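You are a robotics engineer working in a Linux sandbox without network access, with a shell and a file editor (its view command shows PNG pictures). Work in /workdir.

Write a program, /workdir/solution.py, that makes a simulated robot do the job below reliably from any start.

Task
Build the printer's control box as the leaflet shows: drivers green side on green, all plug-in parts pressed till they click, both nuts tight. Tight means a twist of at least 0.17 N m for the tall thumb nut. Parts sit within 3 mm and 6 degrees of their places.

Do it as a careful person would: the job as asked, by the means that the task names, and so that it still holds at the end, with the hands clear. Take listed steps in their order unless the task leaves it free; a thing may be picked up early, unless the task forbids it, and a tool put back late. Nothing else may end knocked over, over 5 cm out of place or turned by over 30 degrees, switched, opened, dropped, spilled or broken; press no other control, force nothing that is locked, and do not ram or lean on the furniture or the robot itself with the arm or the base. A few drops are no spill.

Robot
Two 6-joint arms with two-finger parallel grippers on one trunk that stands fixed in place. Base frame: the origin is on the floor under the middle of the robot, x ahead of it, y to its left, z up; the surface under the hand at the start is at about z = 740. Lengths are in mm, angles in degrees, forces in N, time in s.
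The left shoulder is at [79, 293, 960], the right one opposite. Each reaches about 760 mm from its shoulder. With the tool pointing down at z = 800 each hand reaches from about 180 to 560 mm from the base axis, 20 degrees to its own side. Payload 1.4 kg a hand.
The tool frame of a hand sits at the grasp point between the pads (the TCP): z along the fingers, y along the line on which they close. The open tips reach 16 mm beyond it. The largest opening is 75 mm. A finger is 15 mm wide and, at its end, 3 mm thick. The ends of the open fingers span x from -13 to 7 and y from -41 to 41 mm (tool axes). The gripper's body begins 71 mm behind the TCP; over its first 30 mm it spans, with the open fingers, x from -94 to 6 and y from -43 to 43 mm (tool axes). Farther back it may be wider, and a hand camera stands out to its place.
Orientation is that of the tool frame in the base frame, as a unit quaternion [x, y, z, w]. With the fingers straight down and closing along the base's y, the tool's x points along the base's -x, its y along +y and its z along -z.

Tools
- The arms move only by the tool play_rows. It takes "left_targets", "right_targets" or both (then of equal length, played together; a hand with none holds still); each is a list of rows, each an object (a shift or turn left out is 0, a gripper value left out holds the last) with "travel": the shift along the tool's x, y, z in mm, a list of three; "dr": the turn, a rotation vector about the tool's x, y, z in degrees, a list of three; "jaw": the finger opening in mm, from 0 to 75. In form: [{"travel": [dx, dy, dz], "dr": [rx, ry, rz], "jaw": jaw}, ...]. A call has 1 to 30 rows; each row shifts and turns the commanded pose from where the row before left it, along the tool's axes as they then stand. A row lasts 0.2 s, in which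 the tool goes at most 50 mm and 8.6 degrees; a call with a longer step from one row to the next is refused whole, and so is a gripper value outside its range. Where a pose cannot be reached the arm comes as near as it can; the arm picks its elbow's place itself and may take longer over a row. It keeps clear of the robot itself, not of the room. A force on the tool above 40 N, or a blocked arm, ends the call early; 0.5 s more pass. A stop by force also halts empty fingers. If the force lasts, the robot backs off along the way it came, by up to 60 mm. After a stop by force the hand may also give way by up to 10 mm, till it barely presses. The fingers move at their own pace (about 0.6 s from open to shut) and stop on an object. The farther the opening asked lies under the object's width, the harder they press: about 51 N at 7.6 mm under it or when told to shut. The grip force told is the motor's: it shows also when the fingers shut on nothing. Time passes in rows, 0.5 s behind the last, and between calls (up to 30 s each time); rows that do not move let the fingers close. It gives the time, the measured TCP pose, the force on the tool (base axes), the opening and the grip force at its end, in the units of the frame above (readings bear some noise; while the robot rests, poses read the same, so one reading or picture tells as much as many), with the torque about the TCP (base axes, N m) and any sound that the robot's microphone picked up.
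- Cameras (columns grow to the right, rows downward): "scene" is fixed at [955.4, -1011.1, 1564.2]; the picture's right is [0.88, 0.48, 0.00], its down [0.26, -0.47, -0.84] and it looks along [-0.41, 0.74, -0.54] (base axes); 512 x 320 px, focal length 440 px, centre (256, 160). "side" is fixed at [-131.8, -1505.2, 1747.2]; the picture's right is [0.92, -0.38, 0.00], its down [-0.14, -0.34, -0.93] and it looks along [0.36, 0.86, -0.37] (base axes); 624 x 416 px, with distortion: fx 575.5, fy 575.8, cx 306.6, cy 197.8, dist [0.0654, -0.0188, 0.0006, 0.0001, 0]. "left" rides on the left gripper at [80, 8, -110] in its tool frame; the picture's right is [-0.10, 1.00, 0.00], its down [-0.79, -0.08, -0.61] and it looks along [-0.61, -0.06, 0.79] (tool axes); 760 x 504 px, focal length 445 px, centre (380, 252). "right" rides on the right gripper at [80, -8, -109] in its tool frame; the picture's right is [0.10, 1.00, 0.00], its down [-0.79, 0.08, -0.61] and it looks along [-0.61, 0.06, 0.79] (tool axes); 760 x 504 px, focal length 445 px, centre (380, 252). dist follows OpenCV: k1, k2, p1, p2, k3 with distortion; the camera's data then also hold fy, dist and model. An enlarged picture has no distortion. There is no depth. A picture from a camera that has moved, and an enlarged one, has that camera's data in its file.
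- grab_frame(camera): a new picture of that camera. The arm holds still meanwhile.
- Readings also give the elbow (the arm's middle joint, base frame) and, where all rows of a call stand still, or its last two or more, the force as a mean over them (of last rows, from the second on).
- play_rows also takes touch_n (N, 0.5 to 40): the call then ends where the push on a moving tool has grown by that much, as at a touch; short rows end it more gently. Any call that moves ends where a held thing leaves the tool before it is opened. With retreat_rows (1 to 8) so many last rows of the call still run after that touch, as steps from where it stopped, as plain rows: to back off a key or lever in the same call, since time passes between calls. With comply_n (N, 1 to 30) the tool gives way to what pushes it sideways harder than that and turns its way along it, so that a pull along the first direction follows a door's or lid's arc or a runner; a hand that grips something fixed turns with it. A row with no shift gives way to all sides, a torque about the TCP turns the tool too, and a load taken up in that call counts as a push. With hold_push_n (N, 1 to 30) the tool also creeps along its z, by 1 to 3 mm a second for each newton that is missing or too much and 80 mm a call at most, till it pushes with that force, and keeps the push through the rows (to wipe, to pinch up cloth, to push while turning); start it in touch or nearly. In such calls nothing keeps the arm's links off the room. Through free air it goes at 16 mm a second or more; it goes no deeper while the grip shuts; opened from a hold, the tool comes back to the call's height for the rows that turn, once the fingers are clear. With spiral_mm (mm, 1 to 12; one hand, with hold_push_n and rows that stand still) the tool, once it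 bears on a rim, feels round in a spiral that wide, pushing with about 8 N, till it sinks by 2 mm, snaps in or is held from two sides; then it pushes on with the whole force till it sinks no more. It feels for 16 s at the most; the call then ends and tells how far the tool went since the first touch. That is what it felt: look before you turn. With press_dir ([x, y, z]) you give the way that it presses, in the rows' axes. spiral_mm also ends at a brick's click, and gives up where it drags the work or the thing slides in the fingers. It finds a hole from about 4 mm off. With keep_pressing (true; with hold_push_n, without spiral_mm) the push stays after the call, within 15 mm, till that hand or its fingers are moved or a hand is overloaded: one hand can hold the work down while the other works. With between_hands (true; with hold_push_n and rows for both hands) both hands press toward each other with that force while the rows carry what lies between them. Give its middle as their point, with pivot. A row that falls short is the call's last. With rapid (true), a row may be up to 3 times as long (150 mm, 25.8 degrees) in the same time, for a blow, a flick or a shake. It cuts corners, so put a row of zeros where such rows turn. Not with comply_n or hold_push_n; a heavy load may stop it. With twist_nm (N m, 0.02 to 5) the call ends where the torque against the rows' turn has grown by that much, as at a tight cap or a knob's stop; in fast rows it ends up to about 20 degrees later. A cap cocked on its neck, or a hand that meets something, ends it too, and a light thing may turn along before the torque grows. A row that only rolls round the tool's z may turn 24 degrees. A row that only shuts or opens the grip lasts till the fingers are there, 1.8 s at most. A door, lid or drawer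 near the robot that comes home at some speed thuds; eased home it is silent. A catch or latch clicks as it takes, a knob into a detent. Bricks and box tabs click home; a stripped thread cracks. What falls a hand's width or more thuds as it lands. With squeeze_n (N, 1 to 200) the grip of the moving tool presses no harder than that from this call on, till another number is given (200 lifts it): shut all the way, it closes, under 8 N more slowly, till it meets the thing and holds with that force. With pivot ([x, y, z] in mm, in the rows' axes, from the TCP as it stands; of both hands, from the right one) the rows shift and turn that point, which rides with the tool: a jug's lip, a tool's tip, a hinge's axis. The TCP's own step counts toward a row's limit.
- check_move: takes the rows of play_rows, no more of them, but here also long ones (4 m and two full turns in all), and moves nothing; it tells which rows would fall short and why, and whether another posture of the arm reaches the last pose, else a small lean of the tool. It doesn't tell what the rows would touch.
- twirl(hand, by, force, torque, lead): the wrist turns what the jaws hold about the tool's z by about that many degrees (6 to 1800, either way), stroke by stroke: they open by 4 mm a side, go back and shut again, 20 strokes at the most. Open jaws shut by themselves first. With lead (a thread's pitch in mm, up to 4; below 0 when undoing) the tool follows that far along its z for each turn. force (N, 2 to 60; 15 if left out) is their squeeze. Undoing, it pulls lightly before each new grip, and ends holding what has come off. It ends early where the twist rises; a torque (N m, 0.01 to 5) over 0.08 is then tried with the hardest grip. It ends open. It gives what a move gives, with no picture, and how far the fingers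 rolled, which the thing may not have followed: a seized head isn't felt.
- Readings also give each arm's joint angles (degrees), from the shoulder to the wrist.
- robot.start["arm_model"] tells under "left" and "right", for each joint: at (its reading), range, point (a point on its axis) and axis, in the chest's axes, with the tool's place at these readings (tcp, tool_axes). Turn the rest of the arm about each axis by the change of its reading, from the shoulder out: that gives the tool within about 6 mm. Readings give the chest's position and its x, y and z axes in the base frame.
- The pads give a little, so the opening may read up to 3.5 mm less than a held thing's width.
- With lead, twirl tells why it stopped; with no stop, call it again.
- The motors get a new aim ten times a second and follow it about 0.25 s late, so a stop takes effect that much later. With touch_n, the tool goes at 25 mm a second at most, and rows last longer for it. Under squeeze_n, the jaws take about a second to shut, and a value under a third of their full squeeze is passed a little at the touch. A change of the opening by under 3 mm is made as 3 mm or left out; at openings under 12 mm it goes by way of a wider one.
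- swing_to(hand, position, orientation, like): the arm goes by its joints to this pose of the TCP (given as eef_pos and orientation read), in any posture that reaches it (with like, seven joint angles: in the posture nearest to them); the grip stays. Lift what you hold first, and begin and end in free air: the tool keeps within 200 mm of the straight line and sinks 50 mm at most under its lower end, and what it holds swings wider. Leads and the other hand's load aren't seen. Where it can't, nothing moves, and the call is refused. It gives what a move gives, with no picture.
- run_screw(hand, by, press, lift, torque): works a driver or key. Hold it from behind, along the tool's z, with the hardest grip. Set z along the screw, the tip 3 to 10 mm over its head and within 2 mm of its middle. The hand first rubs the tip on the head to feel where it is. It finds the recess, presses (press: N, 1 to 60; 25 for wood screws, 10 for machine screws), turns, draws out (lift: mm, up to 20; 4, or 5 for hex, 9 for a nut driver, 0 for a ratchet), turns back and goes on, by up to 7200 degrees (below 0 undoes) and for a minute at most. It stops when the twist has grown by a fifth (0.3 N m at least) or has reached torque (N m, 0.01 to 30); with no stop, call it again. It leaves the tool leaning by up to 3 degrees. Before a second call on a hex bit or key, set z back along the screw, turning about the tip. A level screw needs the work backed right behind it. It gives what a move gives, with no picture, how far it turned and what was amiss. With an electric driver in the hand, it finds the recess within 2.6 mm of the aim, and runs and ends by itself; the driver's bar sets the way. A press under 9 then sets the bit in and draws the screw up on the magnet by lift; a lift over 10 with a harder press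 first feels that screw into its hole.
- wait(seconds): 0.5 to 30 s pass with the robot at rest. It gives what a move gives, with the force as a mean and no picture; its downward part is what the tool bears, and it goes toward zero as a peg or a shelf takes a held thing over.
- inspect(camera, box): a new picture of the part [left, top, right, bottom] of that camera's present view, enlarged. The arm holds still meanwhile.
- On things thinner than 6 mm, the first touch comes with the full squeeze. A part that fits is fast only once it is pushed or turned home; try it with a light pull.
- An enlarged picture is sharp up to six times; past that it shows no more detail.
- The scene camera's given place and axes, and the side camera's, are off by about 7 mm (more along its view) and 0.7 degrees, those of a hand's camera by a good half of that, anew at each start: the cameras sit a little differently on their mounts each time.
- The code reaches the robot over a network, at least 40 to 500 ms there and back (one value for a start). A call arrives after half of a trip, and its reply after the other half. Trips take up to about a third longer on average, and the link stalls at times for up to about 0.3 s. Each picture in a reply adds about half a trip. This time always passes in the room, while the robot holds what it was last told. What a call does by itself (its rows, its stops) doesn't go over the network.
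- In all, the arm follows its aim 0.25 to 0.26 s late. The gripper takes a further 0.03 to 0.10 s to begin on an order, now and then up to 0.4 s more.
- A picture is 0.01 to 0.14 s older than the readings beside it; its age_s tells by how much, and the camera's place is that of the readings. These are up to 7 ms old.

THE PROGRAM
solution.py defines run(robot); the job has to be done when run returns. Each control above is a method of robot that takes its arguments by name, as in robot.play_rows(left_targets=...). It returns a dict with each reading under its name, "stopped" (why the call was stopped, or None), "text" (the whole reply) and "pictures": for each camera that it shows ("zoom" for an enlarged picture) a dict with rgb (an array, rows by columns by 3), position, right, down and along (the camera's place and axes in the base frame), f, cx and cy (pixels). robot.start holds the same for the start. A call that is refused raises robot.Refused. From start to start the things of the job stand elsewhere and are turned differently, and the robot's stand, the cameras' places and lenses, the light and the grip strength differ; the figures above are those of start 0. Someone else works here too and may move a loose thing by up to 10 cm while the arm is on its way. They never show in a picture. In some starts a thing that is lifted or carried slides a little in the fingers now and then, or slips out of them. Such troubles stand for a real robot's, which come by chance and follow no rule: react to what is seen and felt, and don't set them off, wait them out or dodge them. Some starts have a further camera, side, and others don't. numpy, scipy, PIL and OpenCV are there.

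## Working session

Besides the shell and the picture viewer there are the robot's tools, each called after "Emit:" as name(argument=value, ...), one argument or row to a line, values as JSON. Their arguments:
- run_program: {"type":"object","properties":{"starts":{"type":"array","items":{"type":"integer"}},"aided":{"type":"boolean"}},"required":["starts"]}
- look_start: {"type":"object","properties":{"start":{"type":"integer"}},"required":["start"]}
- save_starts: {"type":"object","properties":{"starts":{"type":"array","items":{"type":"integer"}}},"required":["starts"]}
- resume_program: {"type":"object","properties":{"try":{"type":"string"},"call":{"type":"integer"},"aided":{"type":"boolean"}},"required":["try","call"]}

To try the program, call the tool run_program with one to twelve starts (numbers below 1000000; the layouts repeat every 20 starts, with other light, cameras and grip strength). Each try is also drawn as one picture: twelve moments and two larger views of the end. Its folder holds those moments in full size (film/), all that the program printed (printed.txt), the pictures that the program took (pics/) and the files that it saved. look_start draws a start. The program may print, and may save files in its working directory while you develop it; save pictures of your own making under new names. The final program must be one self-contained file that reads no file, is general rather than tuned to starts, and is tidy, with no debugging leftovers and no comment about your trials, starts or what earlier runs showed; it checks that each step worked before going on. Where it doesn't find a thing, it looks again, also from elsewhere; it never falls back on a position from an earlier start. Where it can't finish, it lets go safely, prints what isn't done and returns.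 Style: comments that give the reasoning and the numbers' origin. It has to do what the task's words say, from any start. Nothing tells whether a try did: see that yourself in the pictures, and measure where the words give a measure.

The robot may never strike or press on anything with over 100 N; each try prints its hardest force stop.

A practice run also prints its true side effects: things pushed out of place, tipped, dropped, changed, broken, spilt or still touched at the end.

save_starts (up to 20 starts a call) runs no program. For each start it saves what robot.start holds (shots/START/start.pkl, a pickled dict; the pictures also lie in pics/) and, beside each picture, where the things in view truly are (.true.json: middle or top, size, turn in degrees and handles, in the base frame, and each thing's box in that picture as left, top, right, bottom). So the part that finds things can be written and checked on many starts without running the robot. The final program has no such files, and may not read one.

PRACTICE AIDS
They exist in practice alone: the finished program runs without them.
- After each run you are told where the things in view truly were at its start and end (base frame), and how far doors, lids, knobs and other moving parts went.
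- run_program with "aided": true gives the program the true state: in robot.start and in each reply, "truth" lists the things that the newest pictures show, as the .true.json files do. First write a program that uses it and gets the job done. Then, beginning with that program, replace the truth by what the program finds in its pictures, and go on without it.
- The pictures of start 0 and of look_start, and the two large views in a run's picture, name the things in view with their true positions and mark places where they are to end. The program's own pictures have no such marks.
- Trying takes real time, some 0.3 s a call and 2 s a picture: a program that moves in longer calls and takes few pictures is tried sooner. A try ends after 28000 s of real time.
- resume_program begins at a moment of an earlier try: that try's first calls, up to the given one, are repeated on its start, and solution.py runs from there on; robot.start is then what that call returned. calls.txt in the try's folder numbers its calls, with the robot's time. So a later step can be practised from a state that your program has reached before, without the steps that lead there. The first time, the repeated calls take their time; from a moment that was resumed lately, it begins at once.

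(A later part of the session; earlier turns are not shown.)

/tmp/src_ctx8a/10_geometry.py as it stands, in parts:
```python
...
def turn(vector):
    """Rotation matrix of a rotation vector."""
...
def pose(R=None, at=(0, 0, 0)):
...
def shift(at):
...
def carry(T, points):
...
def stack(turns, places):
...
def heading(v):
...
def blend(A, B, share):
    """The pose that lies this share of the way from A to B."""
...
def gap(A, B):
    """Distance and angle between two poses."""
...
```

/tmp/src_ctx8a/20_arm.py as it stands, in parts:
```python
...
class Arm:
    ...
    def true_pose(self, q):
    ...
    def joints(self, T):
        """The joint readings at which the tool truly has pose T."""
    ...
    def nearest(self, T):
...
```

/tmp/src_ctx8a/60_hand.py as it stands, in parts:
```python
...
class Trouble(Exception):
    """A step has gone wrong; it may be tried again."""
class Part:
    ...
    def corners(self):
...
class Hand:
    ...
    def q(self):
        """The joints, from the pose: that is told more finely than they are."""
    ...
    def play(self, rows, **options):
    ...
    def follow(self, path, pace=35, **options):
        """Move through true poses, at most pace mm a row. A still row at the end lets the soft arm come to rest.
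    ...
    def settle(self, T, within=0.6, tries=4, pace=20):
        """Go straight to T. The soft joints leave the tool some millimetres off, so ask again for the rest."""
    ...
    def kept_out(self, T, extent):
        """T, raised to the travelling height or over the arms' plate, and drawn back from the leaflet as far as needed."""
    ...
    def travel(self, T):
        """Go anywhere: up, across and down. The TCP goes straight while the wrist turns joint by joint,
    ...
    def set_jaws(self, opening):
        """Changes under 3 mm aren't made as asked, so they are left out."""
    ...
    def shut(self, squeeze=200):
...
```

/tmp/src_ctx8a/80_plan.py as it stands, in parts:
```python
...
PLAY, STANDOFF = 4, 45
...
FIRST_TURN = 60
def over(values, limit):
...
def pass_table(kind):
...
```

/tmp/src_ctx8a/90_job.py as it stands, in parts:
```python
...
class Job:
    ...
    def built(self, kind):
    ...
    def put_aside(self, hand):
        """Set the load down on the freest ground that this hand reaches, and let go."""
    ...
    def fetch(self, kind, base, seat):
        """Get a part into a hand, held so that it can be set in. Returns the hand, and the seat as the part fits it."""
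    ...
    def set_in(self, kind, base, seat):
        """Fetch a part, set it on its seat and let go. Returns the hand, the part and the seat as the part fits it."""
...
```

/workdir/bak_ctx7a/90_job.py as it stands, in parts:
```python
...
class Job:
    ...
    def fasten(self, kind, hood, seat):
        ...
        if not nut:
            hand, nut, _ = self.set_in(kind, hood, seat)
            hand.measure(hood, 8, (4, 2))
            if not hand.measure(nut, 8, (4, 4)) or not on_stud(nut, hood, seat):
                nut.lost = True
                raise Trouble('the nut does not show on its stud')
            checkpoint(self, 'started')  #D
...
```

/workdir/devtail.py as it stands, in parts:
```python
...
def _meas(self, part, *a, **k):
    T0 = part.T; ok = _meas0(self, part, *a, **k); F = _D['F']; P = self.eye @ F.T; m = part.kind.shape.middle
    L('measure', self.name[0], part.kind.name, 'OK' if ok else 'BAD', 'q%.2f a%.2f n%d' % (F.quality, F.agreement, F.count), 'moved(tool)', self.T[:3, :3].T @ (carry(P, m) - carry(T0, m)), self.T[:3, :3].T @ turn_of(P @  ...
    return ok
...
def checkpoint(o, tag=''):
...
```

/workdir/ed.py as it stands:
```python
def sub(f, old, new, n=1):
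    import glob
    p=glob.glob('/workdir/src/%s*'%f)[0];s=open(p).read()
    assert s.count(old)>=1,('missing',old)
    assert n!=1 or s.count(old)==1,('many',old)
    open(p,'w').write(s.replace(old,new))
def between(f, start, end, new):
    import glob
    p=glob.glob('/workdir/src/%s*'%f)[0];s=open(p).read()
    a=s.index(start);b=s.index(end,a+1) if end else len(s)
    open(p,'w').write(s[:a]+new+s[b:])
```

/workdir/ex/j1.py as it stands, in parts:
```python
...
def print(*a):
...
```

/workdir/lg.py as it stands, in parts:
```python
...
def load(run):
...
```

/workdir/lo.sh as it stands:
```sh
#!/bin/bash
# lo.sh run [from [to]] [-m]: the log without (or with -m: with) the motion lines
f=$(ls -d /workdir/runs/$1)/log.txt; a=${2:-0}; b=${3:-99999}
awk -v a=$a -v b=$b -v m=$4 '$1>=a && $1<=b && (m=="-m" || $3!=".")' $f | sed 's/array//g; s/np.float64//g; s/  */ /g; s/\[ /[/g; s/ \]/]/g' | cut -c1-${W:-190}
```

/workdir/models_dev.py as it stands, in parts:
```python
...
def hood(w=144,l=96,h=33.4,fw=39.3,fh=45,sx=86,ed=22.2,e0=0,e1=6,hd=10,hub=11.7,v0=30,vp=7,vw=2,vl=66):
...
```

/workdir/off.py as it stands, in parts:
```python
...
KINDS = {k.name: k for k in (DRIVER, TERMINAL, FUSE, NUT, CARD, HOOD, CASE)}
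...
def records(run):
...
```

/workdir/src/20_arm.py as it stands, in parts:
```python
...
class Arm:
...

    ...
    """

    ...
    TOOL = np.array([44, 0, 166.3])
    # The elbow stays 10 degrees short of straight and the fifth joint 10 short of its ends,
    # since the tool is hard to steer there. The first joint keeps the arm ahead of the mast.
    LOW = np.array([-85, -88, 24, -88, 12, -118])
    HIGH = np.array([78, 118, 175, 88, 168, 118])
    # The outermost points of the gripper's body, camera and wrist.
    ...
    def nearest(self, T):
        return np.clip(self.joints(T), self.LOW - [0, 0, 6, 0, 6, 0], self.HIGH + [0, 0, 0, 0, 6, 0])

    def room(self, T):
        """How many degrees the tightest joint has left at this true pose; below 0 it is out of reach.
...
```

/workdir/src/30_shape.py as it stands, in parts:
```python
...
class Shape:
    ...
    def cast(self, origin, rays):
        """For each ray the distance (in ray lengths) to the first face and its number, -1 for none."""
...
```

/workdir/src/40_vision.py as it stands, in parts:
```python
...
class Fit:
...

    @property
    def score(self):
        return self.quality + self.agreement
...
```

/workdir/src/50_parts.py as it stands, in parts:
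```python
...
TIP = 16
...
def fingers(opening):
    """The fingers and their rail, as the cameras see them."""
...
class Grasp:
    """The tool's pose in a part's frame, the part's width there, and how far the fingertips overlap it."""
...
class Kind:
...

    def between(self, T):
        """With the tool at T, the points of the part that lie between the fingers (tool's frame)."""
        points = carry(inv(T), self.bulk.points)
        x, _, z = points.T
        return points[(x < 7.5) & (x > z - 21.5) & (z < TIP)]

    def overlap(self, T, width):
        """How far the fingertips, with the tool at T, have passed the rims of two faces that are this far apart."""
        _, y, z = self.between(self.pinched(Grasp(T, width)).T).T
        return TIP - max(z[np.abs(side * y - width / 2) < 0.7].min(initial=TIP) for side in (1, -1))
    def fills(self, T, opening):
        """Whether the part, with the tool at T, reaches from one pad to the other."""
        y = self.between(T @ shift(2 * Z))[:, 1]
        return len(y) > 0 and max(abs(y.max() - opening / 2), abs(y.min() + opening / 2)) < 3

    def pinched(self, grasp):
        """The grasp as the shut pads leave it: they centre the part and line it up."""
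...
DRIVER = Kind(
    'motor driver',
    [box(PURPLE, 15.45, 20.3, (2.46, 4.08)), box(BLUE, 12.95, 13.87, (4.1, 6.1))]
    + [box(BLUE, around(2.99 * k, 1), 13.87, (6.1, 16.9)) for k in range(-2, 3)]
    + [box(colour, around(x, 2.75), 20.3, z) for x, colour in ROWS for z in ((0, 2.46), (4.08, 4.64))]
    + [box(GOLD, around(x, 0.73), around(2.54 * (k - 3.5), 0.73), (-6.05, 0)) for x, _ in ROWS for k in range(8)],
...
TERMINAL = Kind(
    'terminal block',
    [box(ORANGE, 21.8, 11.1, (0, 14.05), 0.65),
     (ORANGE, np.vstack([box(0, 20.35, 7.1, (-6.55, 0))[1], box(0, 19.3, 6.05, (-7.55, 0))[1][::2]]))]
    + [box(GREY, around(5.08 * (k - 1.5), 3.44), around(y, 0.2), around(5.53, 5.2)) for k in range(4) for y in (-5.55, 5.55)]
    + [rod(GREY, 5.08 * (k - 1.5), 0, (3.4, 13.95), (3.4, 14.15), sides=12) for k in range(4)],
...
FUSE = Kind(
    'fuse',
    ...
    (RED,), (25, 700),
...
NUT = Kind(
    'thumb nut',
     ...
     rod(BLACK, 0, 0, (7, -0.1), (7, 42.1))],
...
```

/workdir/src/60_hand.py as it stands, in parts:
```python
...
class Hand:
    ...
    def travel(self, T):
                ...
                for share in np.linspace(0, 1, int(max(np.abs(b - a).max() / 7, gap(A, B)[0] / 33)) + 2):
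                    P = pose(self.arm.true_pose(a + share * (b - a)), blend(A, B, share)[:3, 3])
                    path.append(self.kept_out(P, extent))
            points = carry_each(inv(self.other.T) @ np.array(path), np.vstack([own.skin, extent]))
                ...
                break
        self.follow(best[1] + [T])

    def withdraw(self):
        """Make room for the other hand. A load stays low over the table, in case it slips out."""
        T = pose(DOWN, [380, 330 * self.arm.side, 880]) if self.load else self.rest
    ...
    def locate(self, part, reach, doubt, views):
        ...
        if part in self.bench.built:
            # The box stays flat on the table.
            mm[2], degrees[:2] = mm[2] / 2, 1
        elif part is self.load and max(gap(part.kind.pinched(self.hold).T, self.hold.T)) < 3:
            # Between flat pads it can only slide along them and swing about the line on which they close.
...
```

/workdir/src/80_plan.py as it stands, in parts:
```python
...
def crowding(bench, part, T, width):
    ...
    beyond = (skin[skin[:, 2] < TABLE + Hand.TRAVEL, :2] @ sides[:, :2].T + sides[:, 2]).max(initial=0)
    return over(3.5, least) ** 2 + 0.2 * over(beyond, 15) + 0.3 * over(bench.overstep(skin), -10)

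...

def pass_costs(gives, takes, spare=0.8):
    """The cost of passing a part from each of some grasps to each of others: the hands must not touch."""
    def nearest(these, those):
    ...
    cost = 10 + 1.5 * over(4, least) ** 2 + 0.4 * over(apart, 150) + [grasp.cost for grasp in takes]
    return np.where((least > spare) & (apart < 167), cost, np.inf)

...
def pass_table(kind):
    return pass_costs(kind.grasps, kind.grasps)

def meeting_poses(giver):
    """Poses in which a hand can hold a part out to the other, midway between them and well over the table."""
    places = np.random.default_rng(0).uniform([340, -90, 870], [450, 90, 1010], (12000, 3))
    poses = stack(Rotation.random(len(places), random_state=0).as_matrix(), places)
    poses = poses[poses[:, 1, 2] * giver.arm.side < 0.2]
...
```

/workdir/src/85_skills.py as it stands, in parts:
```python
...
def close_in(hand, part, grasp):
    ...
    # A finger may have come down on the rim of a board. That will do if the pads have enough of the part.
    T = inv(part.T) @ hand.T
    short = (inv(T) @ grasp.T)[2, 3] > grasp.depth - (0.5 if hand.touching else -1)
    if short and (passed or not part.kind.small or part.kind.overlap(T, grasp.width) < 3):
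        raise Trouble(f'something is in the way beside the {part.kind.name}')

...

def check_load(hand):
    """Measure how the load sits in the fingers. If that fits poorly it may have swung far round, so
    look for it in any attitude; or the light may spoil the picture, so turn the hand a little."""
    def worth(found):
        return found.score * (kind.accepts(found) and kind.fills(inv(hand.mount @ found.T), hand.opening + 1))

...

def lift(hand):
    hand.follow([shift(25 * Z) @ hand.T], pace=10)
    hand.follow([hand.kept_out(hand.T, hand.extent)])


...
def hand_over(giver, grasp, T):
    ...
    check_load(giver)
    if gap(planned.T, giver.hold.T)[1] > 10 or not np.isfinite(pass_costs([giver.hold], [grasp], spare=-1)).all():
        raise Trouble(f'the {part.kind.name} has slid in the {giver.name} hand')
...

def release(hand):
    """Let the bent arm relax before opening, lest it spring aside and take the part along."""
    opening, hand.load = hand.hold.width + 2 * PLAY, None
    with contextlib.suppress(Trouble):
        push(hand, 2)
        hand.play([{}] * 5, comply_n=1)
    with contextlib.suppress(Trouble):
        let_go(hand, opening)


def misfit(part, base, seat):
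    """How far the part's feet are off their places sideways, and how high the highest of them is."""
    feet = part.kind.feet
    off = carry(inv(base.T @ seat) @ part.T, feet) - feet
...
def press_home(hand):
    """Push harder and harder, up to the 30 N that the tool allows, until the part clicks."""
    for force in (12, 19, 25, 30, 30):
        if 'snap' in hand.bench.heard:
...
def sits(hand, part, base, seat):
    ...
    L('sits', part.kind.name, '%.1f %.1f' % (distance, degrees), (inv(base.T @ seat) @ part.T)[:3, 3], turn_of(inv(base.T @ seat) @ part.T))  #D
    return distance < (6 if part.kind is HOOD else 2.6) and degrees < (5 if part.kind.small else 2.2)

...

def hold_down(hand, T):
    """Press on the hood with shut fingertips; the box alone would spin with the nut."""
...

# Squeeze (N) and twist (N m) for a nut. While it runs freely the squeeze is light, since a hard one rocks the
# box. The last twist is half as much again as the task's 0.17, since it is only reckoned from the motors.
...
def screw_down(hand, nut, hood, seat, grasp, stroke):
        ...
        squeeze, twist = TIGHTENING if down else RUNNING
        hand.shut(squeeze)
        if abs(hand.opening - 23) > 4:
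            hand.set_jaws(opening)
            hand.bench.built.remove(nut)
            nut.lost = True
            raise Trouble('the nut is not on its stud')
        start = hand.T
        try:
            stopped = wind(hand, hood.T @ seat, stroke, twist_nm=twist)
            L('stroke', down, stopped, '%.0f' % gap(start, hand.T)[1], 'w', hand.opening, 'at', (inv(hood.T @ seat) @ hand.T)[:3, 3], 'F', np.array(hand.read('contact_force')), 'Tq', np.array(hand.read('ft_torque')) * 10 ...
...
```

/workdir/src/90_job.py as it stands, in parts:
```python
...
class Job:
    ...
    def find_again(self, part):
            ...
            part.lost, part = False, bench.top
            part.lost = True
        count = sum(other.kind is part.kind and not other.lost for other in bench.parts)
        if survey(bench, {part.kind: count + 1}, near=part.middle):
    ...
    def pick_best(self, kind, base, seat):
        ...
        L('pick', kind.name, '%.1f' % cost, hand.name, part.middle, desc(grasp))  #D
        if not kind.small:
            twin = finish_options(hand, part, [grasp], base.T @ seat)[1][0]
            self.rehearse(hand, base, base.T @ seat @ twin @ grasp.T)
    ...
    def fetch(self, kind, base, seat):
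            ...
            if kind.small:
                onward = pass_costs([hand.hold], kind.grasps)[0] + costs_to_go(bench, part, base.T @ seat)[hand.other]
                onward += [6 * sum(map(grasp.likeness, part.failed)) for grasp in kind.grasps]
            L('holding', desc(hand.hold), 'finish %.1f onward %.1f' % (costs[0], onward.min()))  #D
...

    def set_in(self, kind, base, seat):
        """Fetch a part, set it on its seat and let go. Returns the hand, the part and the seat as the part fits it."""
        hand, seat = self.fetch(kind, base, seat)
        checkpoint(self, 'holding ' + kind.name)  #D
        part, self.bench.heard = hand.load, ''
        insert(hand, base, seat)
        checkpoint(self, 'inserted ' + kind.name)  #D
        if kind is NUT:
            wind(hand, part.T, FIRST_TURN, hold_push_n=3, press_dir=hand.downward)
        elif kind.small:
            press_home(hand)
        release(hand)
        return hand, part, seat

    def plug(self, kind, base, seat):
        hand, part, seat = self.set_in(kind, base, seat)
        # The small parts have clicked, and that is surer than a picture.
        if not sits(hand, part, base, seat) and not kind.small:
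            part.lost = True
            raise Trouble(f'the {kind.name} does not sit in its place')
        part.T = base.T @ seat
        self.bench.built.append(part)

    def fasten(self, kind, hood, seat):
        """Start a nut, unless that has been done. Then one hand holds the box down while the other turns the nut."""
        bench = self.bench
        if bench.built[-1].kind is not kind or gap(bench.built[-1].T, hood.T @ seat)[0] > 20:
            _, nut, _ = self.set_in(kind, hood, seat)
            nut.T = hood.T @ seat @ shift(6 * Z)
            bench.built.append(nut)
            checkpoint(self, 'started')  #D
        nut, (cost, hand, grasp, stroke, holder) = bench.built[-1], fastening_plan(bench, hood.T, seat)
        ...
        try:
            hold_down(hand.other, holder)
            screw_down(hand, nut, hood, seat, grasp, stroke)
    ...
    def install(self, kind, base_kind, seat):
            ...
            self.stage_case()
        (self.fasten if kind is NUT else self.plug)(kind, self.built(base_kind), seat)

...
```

```bash
cd /workdir && export OMP_NUM_THREADS=1 && python - <<'E'
from ed import *
sub('50','''    def between(self, T):
        """With the tool at T, the points of the part that lie between the fingers (tool's frame)."""
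        points = carry(inv(T), self.bulk.points)
        x, _, z = points.T
        return points[(x < 7.5) & (x > z - 21.5) & (z < TIP)]
''','''    def between(self, T, opening):
        """With the tool at T, the points of the part that lie in the fingers' way (tool's frame)."""
        points = carry(inv(T), self.bulk.points)
        x, y, z = points.T
        return points[(x < 7.5) & (x > z - 21.5) & (z < TIP) & (np.abs(y) < opening / 2 + 8)]
''')
sub('50',"self.pinched(Grasp(T, width)).T).T","self.pinched(Grasp(T, width)).T, width).T")
sub('50',"self.between(T @ shift(2 * Z))","self.between(T @ shift(2 * Z), opening)")
E
python - <<'E'
from off import *
for k in KINDS.values():
    print(k.name,len(k.grasps),'fills',np.mean([k.fills(g.T,g.width) for g in k.grasps]).round(2),'overlap',np.percentile([k.overlap(g.T,g.width) for g in k.grasps],[0,10,50,100]).round(1))
n=0
for d in sorted(glob.glob('runs/022*')):
    for r in {(r['n'],r['fn']):r for r in records(d[5:])}.values():
        if isinstance(r['shape'],str) and r['shape']!='case':
            (_,op),P=r['blockers'][0];H=inv(r['out'])@P;k=KINDS[r['shape']]
            held=(r['fn']=='track' and (np.min(r['doubt'][0])==.3 or np.max(r['doubt'][1])==10)) or (r['fn']=='recognise' and r['up'] is None)
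            n+=held
            if held and not k.fills(H,op+1): print(d[-1],r['n'],r['fn'][0],k.name[-4:],op,'%.2f'%(r['q']+r['a']),end=' | ')
print(n)
E
python sh.py 022_start6 4 380 526-565 590-594; W=150 ./lo.sh 022_start6 520 563 -m | grep -v identify | sed 's/moved(tool)//; s/measure //' | awk 'NR>4 && (NR<16 || $3!=".")' | cut -c1-130
```

```text
motor driver 132 fills 0.92 overlap [ 4.5  7.4 11.  15.2]
terminal block 192 fills 1.0 overlap [ 4.   7.  13.6 20.8]
fuse 240 fills 1.0 overlap [ 3.4  4.9  9.4 16.8]
thumb nut 208 fills 1.0 overlap [ 5.   7.5 11.  30.4]
card 41 fills 0.95 overlap [10.9 12.2 14.3 26.1]
hood 44 fills 0.91 overlap [ 7.   8.5 14.5 23. ]
case 58 fills 0.97 overlap [ 9.  10.4 14.5 18.1]
0 859 r  nut 22 1.24 | 0 862 t  nut 22 1.21 | 0 865 t  nut 22 1.26 | 0 876 t  nut 22 1.31 | 0 879 t  nut 22 1.07 | 0 879 r  nut 22 0.92 | 0 881 t  nut 22 1.03 | 0 881 r  nut 22 0.68 | 0 891 t  nut 22 1.12 | 0 895 t  nut 22 1.04 | 0 895 r  nut 22 0.82 | 0 904 t  nut 22 1.34 | 0 907 t  nut 22 0.92 | 0 907 r  nut 22 0.95 | 0 917 t  nut 22 0.91 | 0 917 r  nut 22 0.76 | 0 919 t  nut 22 0.99 | 0 919 r  nut 22 0.62 | 0 922 t  nut 22 1.08 | 0 922 r  nut 22 0.80 | 0 925 t  nut 22 1.11 | 0 927 t  nut 22 0.93 | 0 927 r  nut 22 0.89 | 0 937 t  nut 22 1.21 | 0 941 t  nut 22 1.09 | 0 941 r  nut 22 0.74 | 0 950 t  nut 22 1.31 | 0 953 t  nut 22 1.09 | 0 953 r  nut 22 0.71 | 0 964 t  nut 22 1.27 | 0 968 t  nut 22 1.19 | 0 968 r  nut 22 1.43 | 0 970 t  nut 22 1.33 | 0 973 t  nut 22 1.43 | 0 976 t  nut 22 0.65 | 0 976 r  nut 22 0.65 | 0 978 t  nut 22 1.06 | 0 978 r  nut 22 0.99 | 0 989 t  nut 22 0.99 | 0 989 r  nut 22 0.88 | 0 993 t  nut 22 1.47 | 0 1002 t  nut 22 1.44 | 0 1005 t  nut 22 1.25 | 0 1015 t  nut 22 1.24 | 0 1015 r  nut 22 1.87 | 0 1017 t  nut 22 1.24 | 0 1017 r  nut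 22 1.79 | 0 1019 t  nut 22 1.24 | 0 1019 r  nut 22 1.84 | 1 770 t iver 22 1.26 | 3 460 t iver 13 1.25 | 3 463 t iver 13 1.51 | 3 1004 r  nut 22 1.09 | 3 1006 r  nut 22 0.82 | 5 155 r card 19 0.72 | 5 157 r card 19 0.72 | 6 212 t iver 13 1.09 | 6 212 r iver 13 0.90 | 6 214 t iver 13 1.20 | 6 217 t iver 13 1.19 | 6 220 t iver 13 1.19 | 6 225 t iver 13 1.19 | 8 138 r card 19 0.78 | 8 258 r iver 20 0.45 | 8 260 r iver 20 0.46 | 8 262 r iver 20 0.20 | 8 266 r iver 20 0.36 | 8 268 r iver 20 0.21 | 8 270 r iver 20 0.40 | 8 386 r iver 13 0.95 | 8 391 t iver 13 0.94 | 8 398 t iver 13 0.89 | 8 406 t iver 13 0.91 | 8 433 r iver 20 0.52 | 852
 524 1024 . l 2 d [0.5 0.7 2.6] at [322.7 -178.8 771.3] F [-2.1 3. 6.4] w 27.1 stops so far: 1, the hardest at 40 N
 525 1026 . l 1 d [0 0 0] [0] {'squeeze_n': 200} at [322.8 -178.8 771.] F [-1. 2. 4.1] w 18.0 stops so far: 1, the hardest at 40 N
 526 1027 . l 4 d [0.4 3. -24.8] at [323.1 -178.8 789.1] F [-0.4 0.5 -0.8] w 18.0 stops so far: 1, the hardest at 40 N
 527 1028 . l 3 d [1.2 8.5 -69.] at [321.7 -176.2 859.8] F [0.1 -1.3 -0.7] w 18.0 stops so far: 1, the hardest at 40 N
 528 1028 holding w19 pad[-0.2 -7.6 7.9] a-91 finish inf onward 39.4
 528 1028 pass 39.9 w5 pad[-0.5 0. 0.1] a+150 [427.8 54.9 886.2] [-3.9 -52.9 -84.7]
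 529 1034 . l 30 d [108.1 32.6 -44.5] at [354.5 -107.7 871.6] F [-1.5 2.3 0.3] w 0.0 stopped in row 17 (left hand): the held thing
 529 1034 TROUBLE the fuse slipped in the left hand
 530 1039 . l 21 d [416.8 249. -154.6] at [250.8 438. 967.5] F [-0.7 -0.8 -1.1] w 0.0 stops so far: 1, the hardest at 40 N
 531 1044 . r 21 d [-245.5 84.4 -21.6] at [394.5 -196.5 985.] F [-1. -0.1 -0.2] w 30.5 stops so far: 1, the hardest at 40 N
 532 1045 . r 1 d [0 0 0] [75.0] at [394.3 -196.9 985.4] F [-0.1 0.1 -0.4] w 74.9 stops so far: 1, the hardest at 40 N
 534 1045 pick fuse 49.3 left [295.3 -176.7 736.3] w19 pad[-0.1 -3.3 8.] a-90
 539 1060 l fuse OK q0.64 a0.98 n135  [-3.6 -1.8 -7.5] [1.1 0.1 -1.6] vs truth [2.7 -0.8 1.] yaw -90/-90 tilt 89/90 
 542 1063 l fuse OK q0.59 a0.98 n135  [0.2 -0.2 -0.4] [0.4 -0.4 -0.1] vs truth [2.5 -1. 1.4] yaw -90/-90 tilt 89/90 
 545 1065 l fuse OK q0.55 a0.98 n135  [0.2 -0.2 0.] [0.1 -0.4 -0.] vs truth [2.4 -1.2 1.4] yaw -90/-90 tilt 88/90 
 553 1074 holding w19 pad[-0.2 -7.2 7.9] a-91 finish inf onward 39.1
 553 1074 pass 39.7 w5 pad[-0.5 0. 0.1] a+150 [427.8 54.9 886.2] [-3.9 -52.9 -84.7]
 559 1087 r fuse BAD q0.17 a0.49 n133  [-5.4 5. -4.7] [0.9 0.2 0.3] vs truth [2.2 -3.6 4.7] yaw -25/-29 tilt 123/120 
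 562 1090 r fuse BAD q0.23 a0.46 n133  [-6.2 4.8 -5.] [-0.6 -0.1 -0.5] vs truth [2.3 -4.4 4.9] yaw -25/-29 tilt 122/120 
 563 1092 TROUBLE the fuse is not where it was
```

View /workdir/v/a.png

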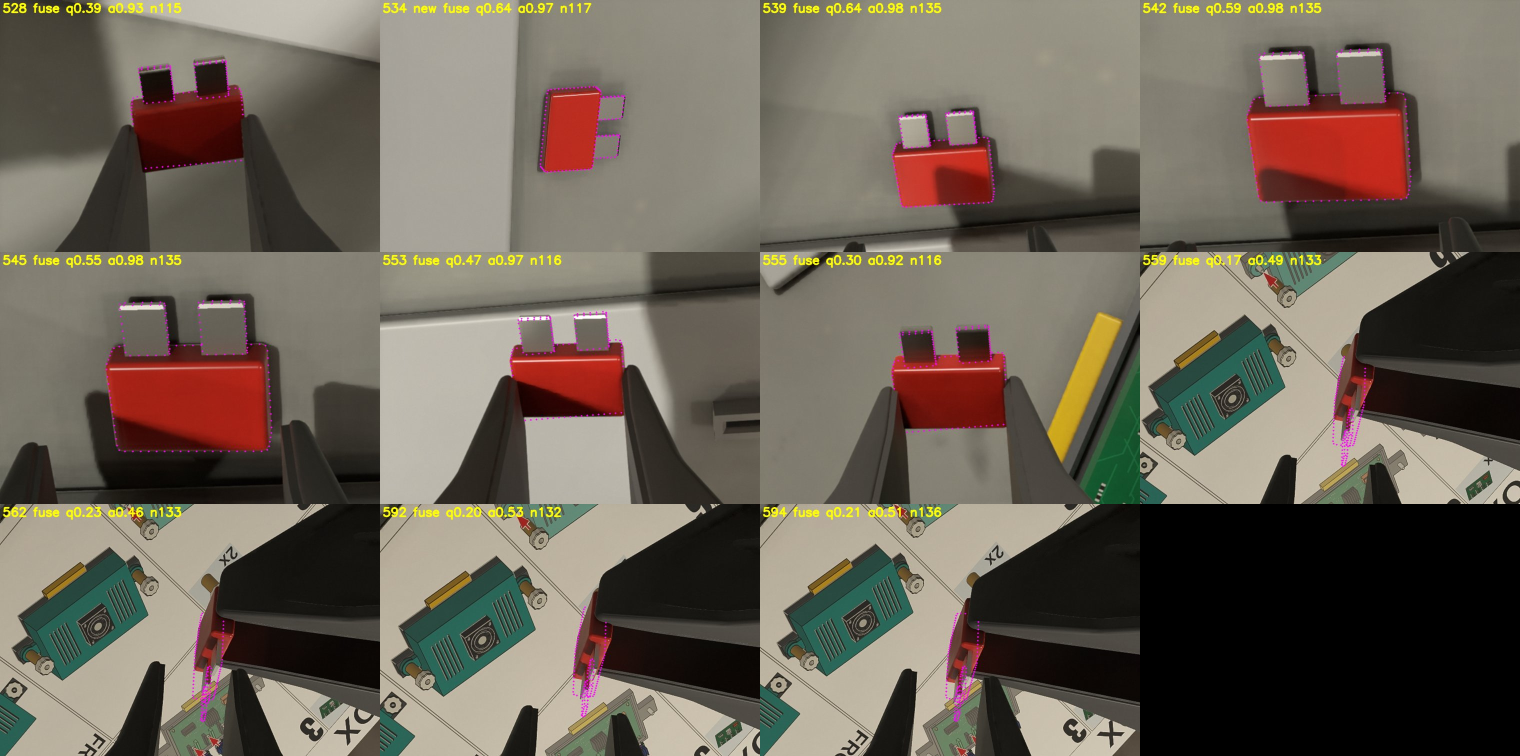

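```bash
cd /workdir && export OMP_NUM_THREADS=1 && python - <<'E'
from ed import *
between('50','    def between(','    def pinched','''    def overlap(self, T, width, within):
        """How far the fingertips, with the tool at T, have passed what the part has at both pads,
        which are that wide apart. It is 0 if a pad has nothing within so many millimetres."""
        x, y, z = carry(inv(T), self.bulk.points).T
        pads = [(x < 7.5) & (x > z - 21.5) & (np.abs(side * y - width / 2) < within) for side in (1, -1)]
        return TIP - max(z[pad].min(initial=TIP) for pad in pads)

''')
sub('85','''    T = inv(part.T) @ hand.T
    short = (inv(T) @ grasp.T)[2, 3] > grasp.depth - (0.5 if hand.touching else -1)
    if short and (passed or not part.kind.small or part.kind.overlap(T, grasp.width) < 3):
''','''    kind, got = part.kind, Grasp(inv(part.T) @ hand.T, grasp.width)
    short = (inv(got.T) @ grasp.T)[2, 3] > grasp.depth - (0.5 if hand.touching else -1)
    if short and (passed or not kind.small or kind.overlap(kind.pinched(got).T, got.width, 0.7) < 3):
''')
sub('85',"kind.fills(inv(hand.mount @ found.T), hand.opening + 1))","held)")
sub('85',"        return found.score * (kind","        held = kind.overlap(inv(hand.mount @ found.T) @ shift(2 * Z), hand.opening + 1, 2.5) > 0\n        return found.score * (kind")
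# --- arm
sub('20','''    # The elbow stays 10 degrees short of straight and the fifth joint 10 short of its ends,
    # since the tool is hard to steer there. The first joint keeps the arm ahead of the mast.
    LOW = np.array([-85, -88, 24, -88, 12, -118])''','''    # The elbow stays 20 degrees (8 mm) short of straight and the fifth joint 15 short of its ends,
    # since the tool is hard to steer there. The first joint keeps the arm ahead of the mast.
    LOW = np.array([-85, -88, 34, -88, 17, -118])''')
sub('20',"88, 168, 118])","88, 163, 118])")
sub('20',"self.LOW - [0, 0, 6, 0, 6, 0]","self.LOW - [0, 0, 2, 0, 6, 0]")
sub('20','''    def room(self, T):''','''    def placed(self, q, at):
        """The pose with the TCP at this point, and the tool standing to the arm's plane as at these joints."""
        T = self.true_pose(q)
        old, new = (turn(self.side * q[0] * Z) @ (point - self.foot) for point in (T[:3, 3], at))
        swing = heading(new) - np.degrees(np.arcsin(np.clip(old[1] / norm(new[:2]), -1, 1)))
        return pose(turn(swing * Z) @ T[:3, :3], at)

    def room(self, T):''')
sub('60',"P = pose(self.arm.true_pose(a + share * (b - a)), blend(A, B, share)[:3, 3])\n                    path.append(self.kept_out(P, extent))","path.append(self.kept_out(self.arm.placed(a + share * (b - a), blend(A, B, share)[:3, 3]), extent))")
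sub('60',"        self.follow(best[1] + [T])\n","""        self.follow(best[1] + [T])
        if max(gap(self.T, self.arm.true_pose(self.arm.nearest(T)))) > 25:
            raise Trouble(f'the {self.name} hand does not follow')
""")
sub('60',"""            # The box stays flat on the table.
            mm[2], degrees[:2] = mm[2] / 2, 1
""","""            # The box stays flat on the table; the little that shows past the hood says nothing against that.
            mm[2], degrees[:2] = (0.1, 0.05) if self.load and self.load.kind is HOOD else (mm[2] / 2, 1)
""")
# --- handovers
sub('80','''    return np.where((least > spare)''','''    cost += 60 * over(0.5, np.array([shown(kind, give, takes) for give in gives]))
    return np.where((least > spare)''')
sub('80','''def pass_costs(gives, takes, spare=0.8):
    """The cost of passing a part from each of some grasps to each of others: the hands must not touch."""''','''def shown(kind, give, takes):
    """For each taking grasp, the share of the part that its camera sees past the giver's fingers."""
    back, middle = inv(give.T), kind.shape.middle
    eyes = carry(back, [carry(take.T, [80, 0, -125]) for take in takes])
    points = carry(back, middle + 0.7 * (kind.bulk.corners - middle))
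    return np.mean([fingers(round(give.width)).cast(point, eyes - point)[0] > 1 for point in points], axis=0)


def pass_costs(kind, gives, takes, spare=0.8):
    """The cost of passing a part from each of some grasps to each of others: the hands must not touch."""''')
sub('80',"pass_costs(kind.grasps, kind.grasps)","pass_costs(kind, kind.grasps, kind.grasps)")
sub('85',"pass_costs([giver.hold], [grasp], spare=-1)","pass_costs(part.kind, [giver.hold], [grasp], -1)")
sub('90',"pass_costs([hand.hold], kind.grasps)","pass_costs(kind, [hand.hold], kind.grasps)")
sub('90',"onward += [6 * sum(","onward += [10 * sum(")
sub('80',"""    places = np.random.default_rng(0).uniform([340, -90, 870], [450, 90, 1010], (12000, 3))
    poses = stack(Rotation.random(len(places), random_state=0).as_matrix(), places)""","""    places = giver.bench.random.uniform([340, -90, 870], [450, 90, 1010], (12000, 3))
    poses = stack(Rotation.from_quat(giver.bench.random.normal(size=(len(places), 4))).as_matrix(), places)""")
sub('80',"0.2 * over(beyond, 15) + 0.3","over(beyond, 15) ** 1.5 / 25 + 0.3")
sub('85','''    hand.follow([hand.kept_out(hand.T, hand.extent)])
''','''    T = hand.kept_out(hand.T, hand.extent)
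    inward = shift(over(400, T[0, 3]) * X) @ T
    hand.follow([T] + [inward] * bool(hand.load and hand.arm.room(inward) > 4))
''')
sub('85','def lift(hand):\n','def lift(hand):\n    """Go straight up; and with a load, which may slip out, away from the table\'s near edge."""\n')
sub('85',"return distance < (6 if part.kind is HOOD else 2.6) and degrees < (5 if part.kind.small else 2.2)","return distance < (7 if part.kind is HOOD else 2.6) and degrees < {CARD: 2.2, HOOD: 3.3}.get(part.kind, 5)")
sub('90','''        if not kind.small:
            twin = finish''','''        if not kind.small and norm(part.middle - base.middle) > 60:
            twin = finish''')
sub('90','''                try:
                    check_load(hand)
                except Trouble:
                    self.put_aside(hand)
''','''                # After much trouble with one hold, it is best to begin afresh.
                with contextlib.suppress(Trouble):
                    if len(hand.load.failed) < 4:
                        check_load(hand)
                        continue
                self.put_aside(hand)
''')
sub('90','''        part.lost = True
        release(hand)''','''        part.lost, part.failed = True, []
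        release(hand)''')
sub('85','''        hand.shut(squeeze)
        if abs(hand.opening - 23) > 4:
            hand.set_jaws(opening)
            hand.bench.built.remove(nut)
            nut.lost = True
            raise Trouble('the nut is not on its stud')
        start = hand.T
        try:
''','''        try:
            hand.shut(squeeze)
            if abs(hand.opening - 23) > 4:
                hand.bench.built.remove(nut)
                nut.lost = True
                raise Trouble('the nut is not on its stud')
            start = hand.T
''')
# --- release, and a second press
between('85','def release(','def misfit','''def release(hand):
    """Let the bent arm relax before opening, lest it spring aside and take the part along.
    Tells whether that went smoothly."""
    opening, hand.load, smooth = hand.hold.width + 2 * PLAY, None, False
    with contextlib.suppress(Trouble):
        push(hand, 2)
        smooth = not hand.play([{}] * 5, comply_n=1)['stopped']
    with contextlib.suppress(Trouble):
        let_go(hand, opening)
    return smooth


''')
between('85','def hold_down(','# Squeeze (N)','''def bear_on(hand, T, force, **options):
    """Press down with shut fingertips at pose T."""
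    hand.travel(shift(30 * Z) @ T)
    hand.shut()
    hand.settle(shift(8 * Z) @ T, 1, tries=3)
    push(hand, 5, rows=8)
    if gap(hand.T, T)[0] > 12:
        raise Trouble(f'the {hand.name} hand does not bear where it should')
    push(hand, force, **options)


''')
sub('90',"hold_down(hand.other, holder)","bear_on(hand.other, holder, 20, keep_pressing=True)")
between('90','    def set_in(','    def fasten','''    def set_in(self, kind, base, seat):
        """Fetch a part and set it on its seat. Returns the hand, the part and the seat as the part fits it."""
        hand, seat = self.fetch(kind, base, seat)
        checkpoint(self, 'holding ' + kind.name)  #D
        self.bench.heard = ''
        insert(hand, base, seat)
        checkpoint(self, 'inserted ' + kind.name)  #D
        return hand, hand.load, seat

    def lay(self, kind, base, seat):
        """Card and hood lie loosely on their pins."""
        hand, part, seat = self.set_in(kind, base, seat)
        release(hand)
        if not sits(hand, part, base, seat):
            part.lost = True
            raise Trouble(f'the {kind.name} does not sit in its place')
        self.bench.build_in(part, base.T @ seat)

    def plug(self, kind, base, seat):
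        """The small parts click. Where a jolt or the picture leaves a doubt, press once more from above."""
        hand, part, seat = self.set_in(kind, base, seat)
        press_home(hand)
        sure = release(hand) & sits(hand, part, base, seat)
        self.bench.build_in(part, base.T @ seat)
        if not sure:
            with contextlib.suppress(Trouble):
                bear_on(hand, pose(hand.T, carry(part.T, kind.bulk.corners[:, 2].max() * Z)) @ shift(-TIP * Z), 28)
            with contextlib.suppress(Trouble):
                lift(hand)

''')
sub('90','''            _, nut, _ = self.set_in(kind, hood, seat)
            nut.T = hood.T @ seat @ shift(6 * Z)
            bench.built.append(nut)
''','''            hand, nut, _ = self.set_in(kind, hood, seat)
            wind(hand, nut.T, FIRST_TURN, hold_push_n=3, press_dir=hand.downward)
            release(hand)
            bench.build_in(nut, hood.T @ seat @ shift(6 * Z))
''')
sub('90','(self.fasten if kind is NUT else self.plug)(','(self.fasten if kind is NUT else self.plug if kind.small else self.lay)(')
sub('90','"""Start a nut, unless that has been done. Then one hand holds the box down while the other turns the nut."""','"""Start a nut, unless that has been done. Then one hand turns it, and the other keeps the box from spinning along."""')
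sub('60','''    @property
    def top(self):''','''    def build_in(self, part, T):
        part.T = T
        self.built.append(part)

    @property
    def top(self):''')
sub('85','for force in (12, 19, 25, 30, 30):','for force in (12, 19, 24, 27, 30, 30):')
E
python - <<'E'
from off import *
import time
n=0
for d in sorted(glob.glob('runs/022*')):
    for r in {(r['n'],r['fn']):r for r in records(d[5:])}.values():
        if isinstance(r['shape'],str) and r['shape']!='case':
            (_,op),P=r['blockers'][0];H=inv(r['out'])@P;k=KINDS[r['shape']]
            held=(r['fn']=='track' and (np.min(r['doubt'][0])==.3 or np.max(r['doubt'][1])==10)) or (r['fn']=='recognise' and r['up'] is None)
            ok=k.overlap(H@shift(2*Z),op+1,2.5)>0;wrong=d[-1]=='0' and 859<=r['n']<=1019
            if held and ok==wrong and r['q']+r['a']>.9: print(d[-1],r['n'],r['fn'][0],k.name[-4:],op,ok,'%.2f'%(r['q']+r['a']),end=' | ')
print()
for k in (DRIVER,TERMINAL,FUSE,NUT):
    t=time.time();S=np.array([shown(k,g,k.grasps) for g in k.grasps]);t=time.time()-t;ok=np.isfinite(pass_table(k));print(k.name,'%.1fs'%t,np.percentile(S[ok],[5,25,50,75]).round(2))
E
```

```text
0 859 t  nut 22 True 0.94 | 1 770 t iver 22 False 1.26 | 3 366 r iver 20 False 1.01 | 3 1004 r  nut 22 False 1.09 | 
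motor driver 0.9s [0.38 0.79 0.92 1.  ]
terminal block 1.3s [0.25 0.62 0.88 0.94]
fuse 2.0s [0.25 0.56 0.81 0.94]
thumb nut 3.7s [0.38 0.81 1.   1.  ]
```

```bash
cd /workdir && cat mk.sh && cat ex/j1.py && wc -l src/*.py && cat smoke.py
```

```text
#!/bin/bash
# mk.sh [experiment]: builds solution.py from src (+ harness + experiment)
cd /workdir
if [ -z "$1" ]; then cat src/*.py | grep -v '#D$' > solution.py; else cat src/*.py devtail.py "$@" > solution.py; fi
python -m pyflakes solution.py 2>/dev/null | head; python -c "import ast;ast.parse(open('solution.py').read())"
class Late(BaseException): pass
class TooLate(BaseException): pass
REAL, PER = 6600, 900
_call1 = Bench.call
def _call2(self, control, **a):
    if _tm.time() - _D['t0'] > REAL and not _D.get('over'): _D['over'] = True; raise TooLate
    if self.readings['time_s'] > _D.get('limit', 1e9): _D['limit'] = 1e9; raise Late
    return _call1(self, control, **a)
Bench.call = _call2
_att = Job.attempt
def _att2(self, step, *a):
    _D['limit'] = self.bench.readings['time_s'] + PER
    try: return _att(self, step, *a)
    except (Late, Exception) as e:
        L('SKIP', repr(e), _tb.format_exc() if not isinstance(e, (Late, Trouble)) else ''); _print0('SKIP', self.done, repr(e)[:80])
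        if step.__name__ != 'install' or not a[0].small: raise TooLate
        _D['limit'] = 1e9; self.clear_hands(); b = self.bench
        for p in b.built: p.lost = False
        b.parts = [p for p in b.parts if not p.lost]
    finally: _D['limit'] = 1e9
Job.attempt = _att2
def print(*a):
    if str(a[0]).startswith('Trouble'): _D['tr'] = _D.get('tr', 0) + 1
    else: _print0(*a)
_run0 = run
def run(robot):
    _D['robot'] = robot
    try: _run0(robot)
    except TooLate: _print0('cut')
    except Exception as e: L('CRASH', _tb.format_exc()); _print0('CRASH', repr(e)[:100])
    _print0('troubles', _D.get('tr', 0), 'real', round(_tm.time() - _D['t0']), 'cpu', round(_tm.process_time()))
    85 src/10_geometry.py
   113 src/20_arm.py
   109 src/30_shape.py
   336 src/40_vision.py
   225 src/50_parts.py
   291 src/60_hand.py
   190 src/70_search.py
   231 src/80_plan.py
   297 src/85_skills.py
   270 src/90_job.py
  2147 total
import os,sys,time
os.makedirs('/tmp/smoke',exist_ok=True);sys.path.insert(0,'/workdir');os.chdir('/tmp/smoke')
from fake import Fake
G={'__name__':'sol'};exec(compile(open('/workdir/solution.py').read(),'solution.py','exec'),G)
G['Job'].TRIES=1
t=time.time();G['run'](Fake(G));print('ok',time.time()-t)
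```

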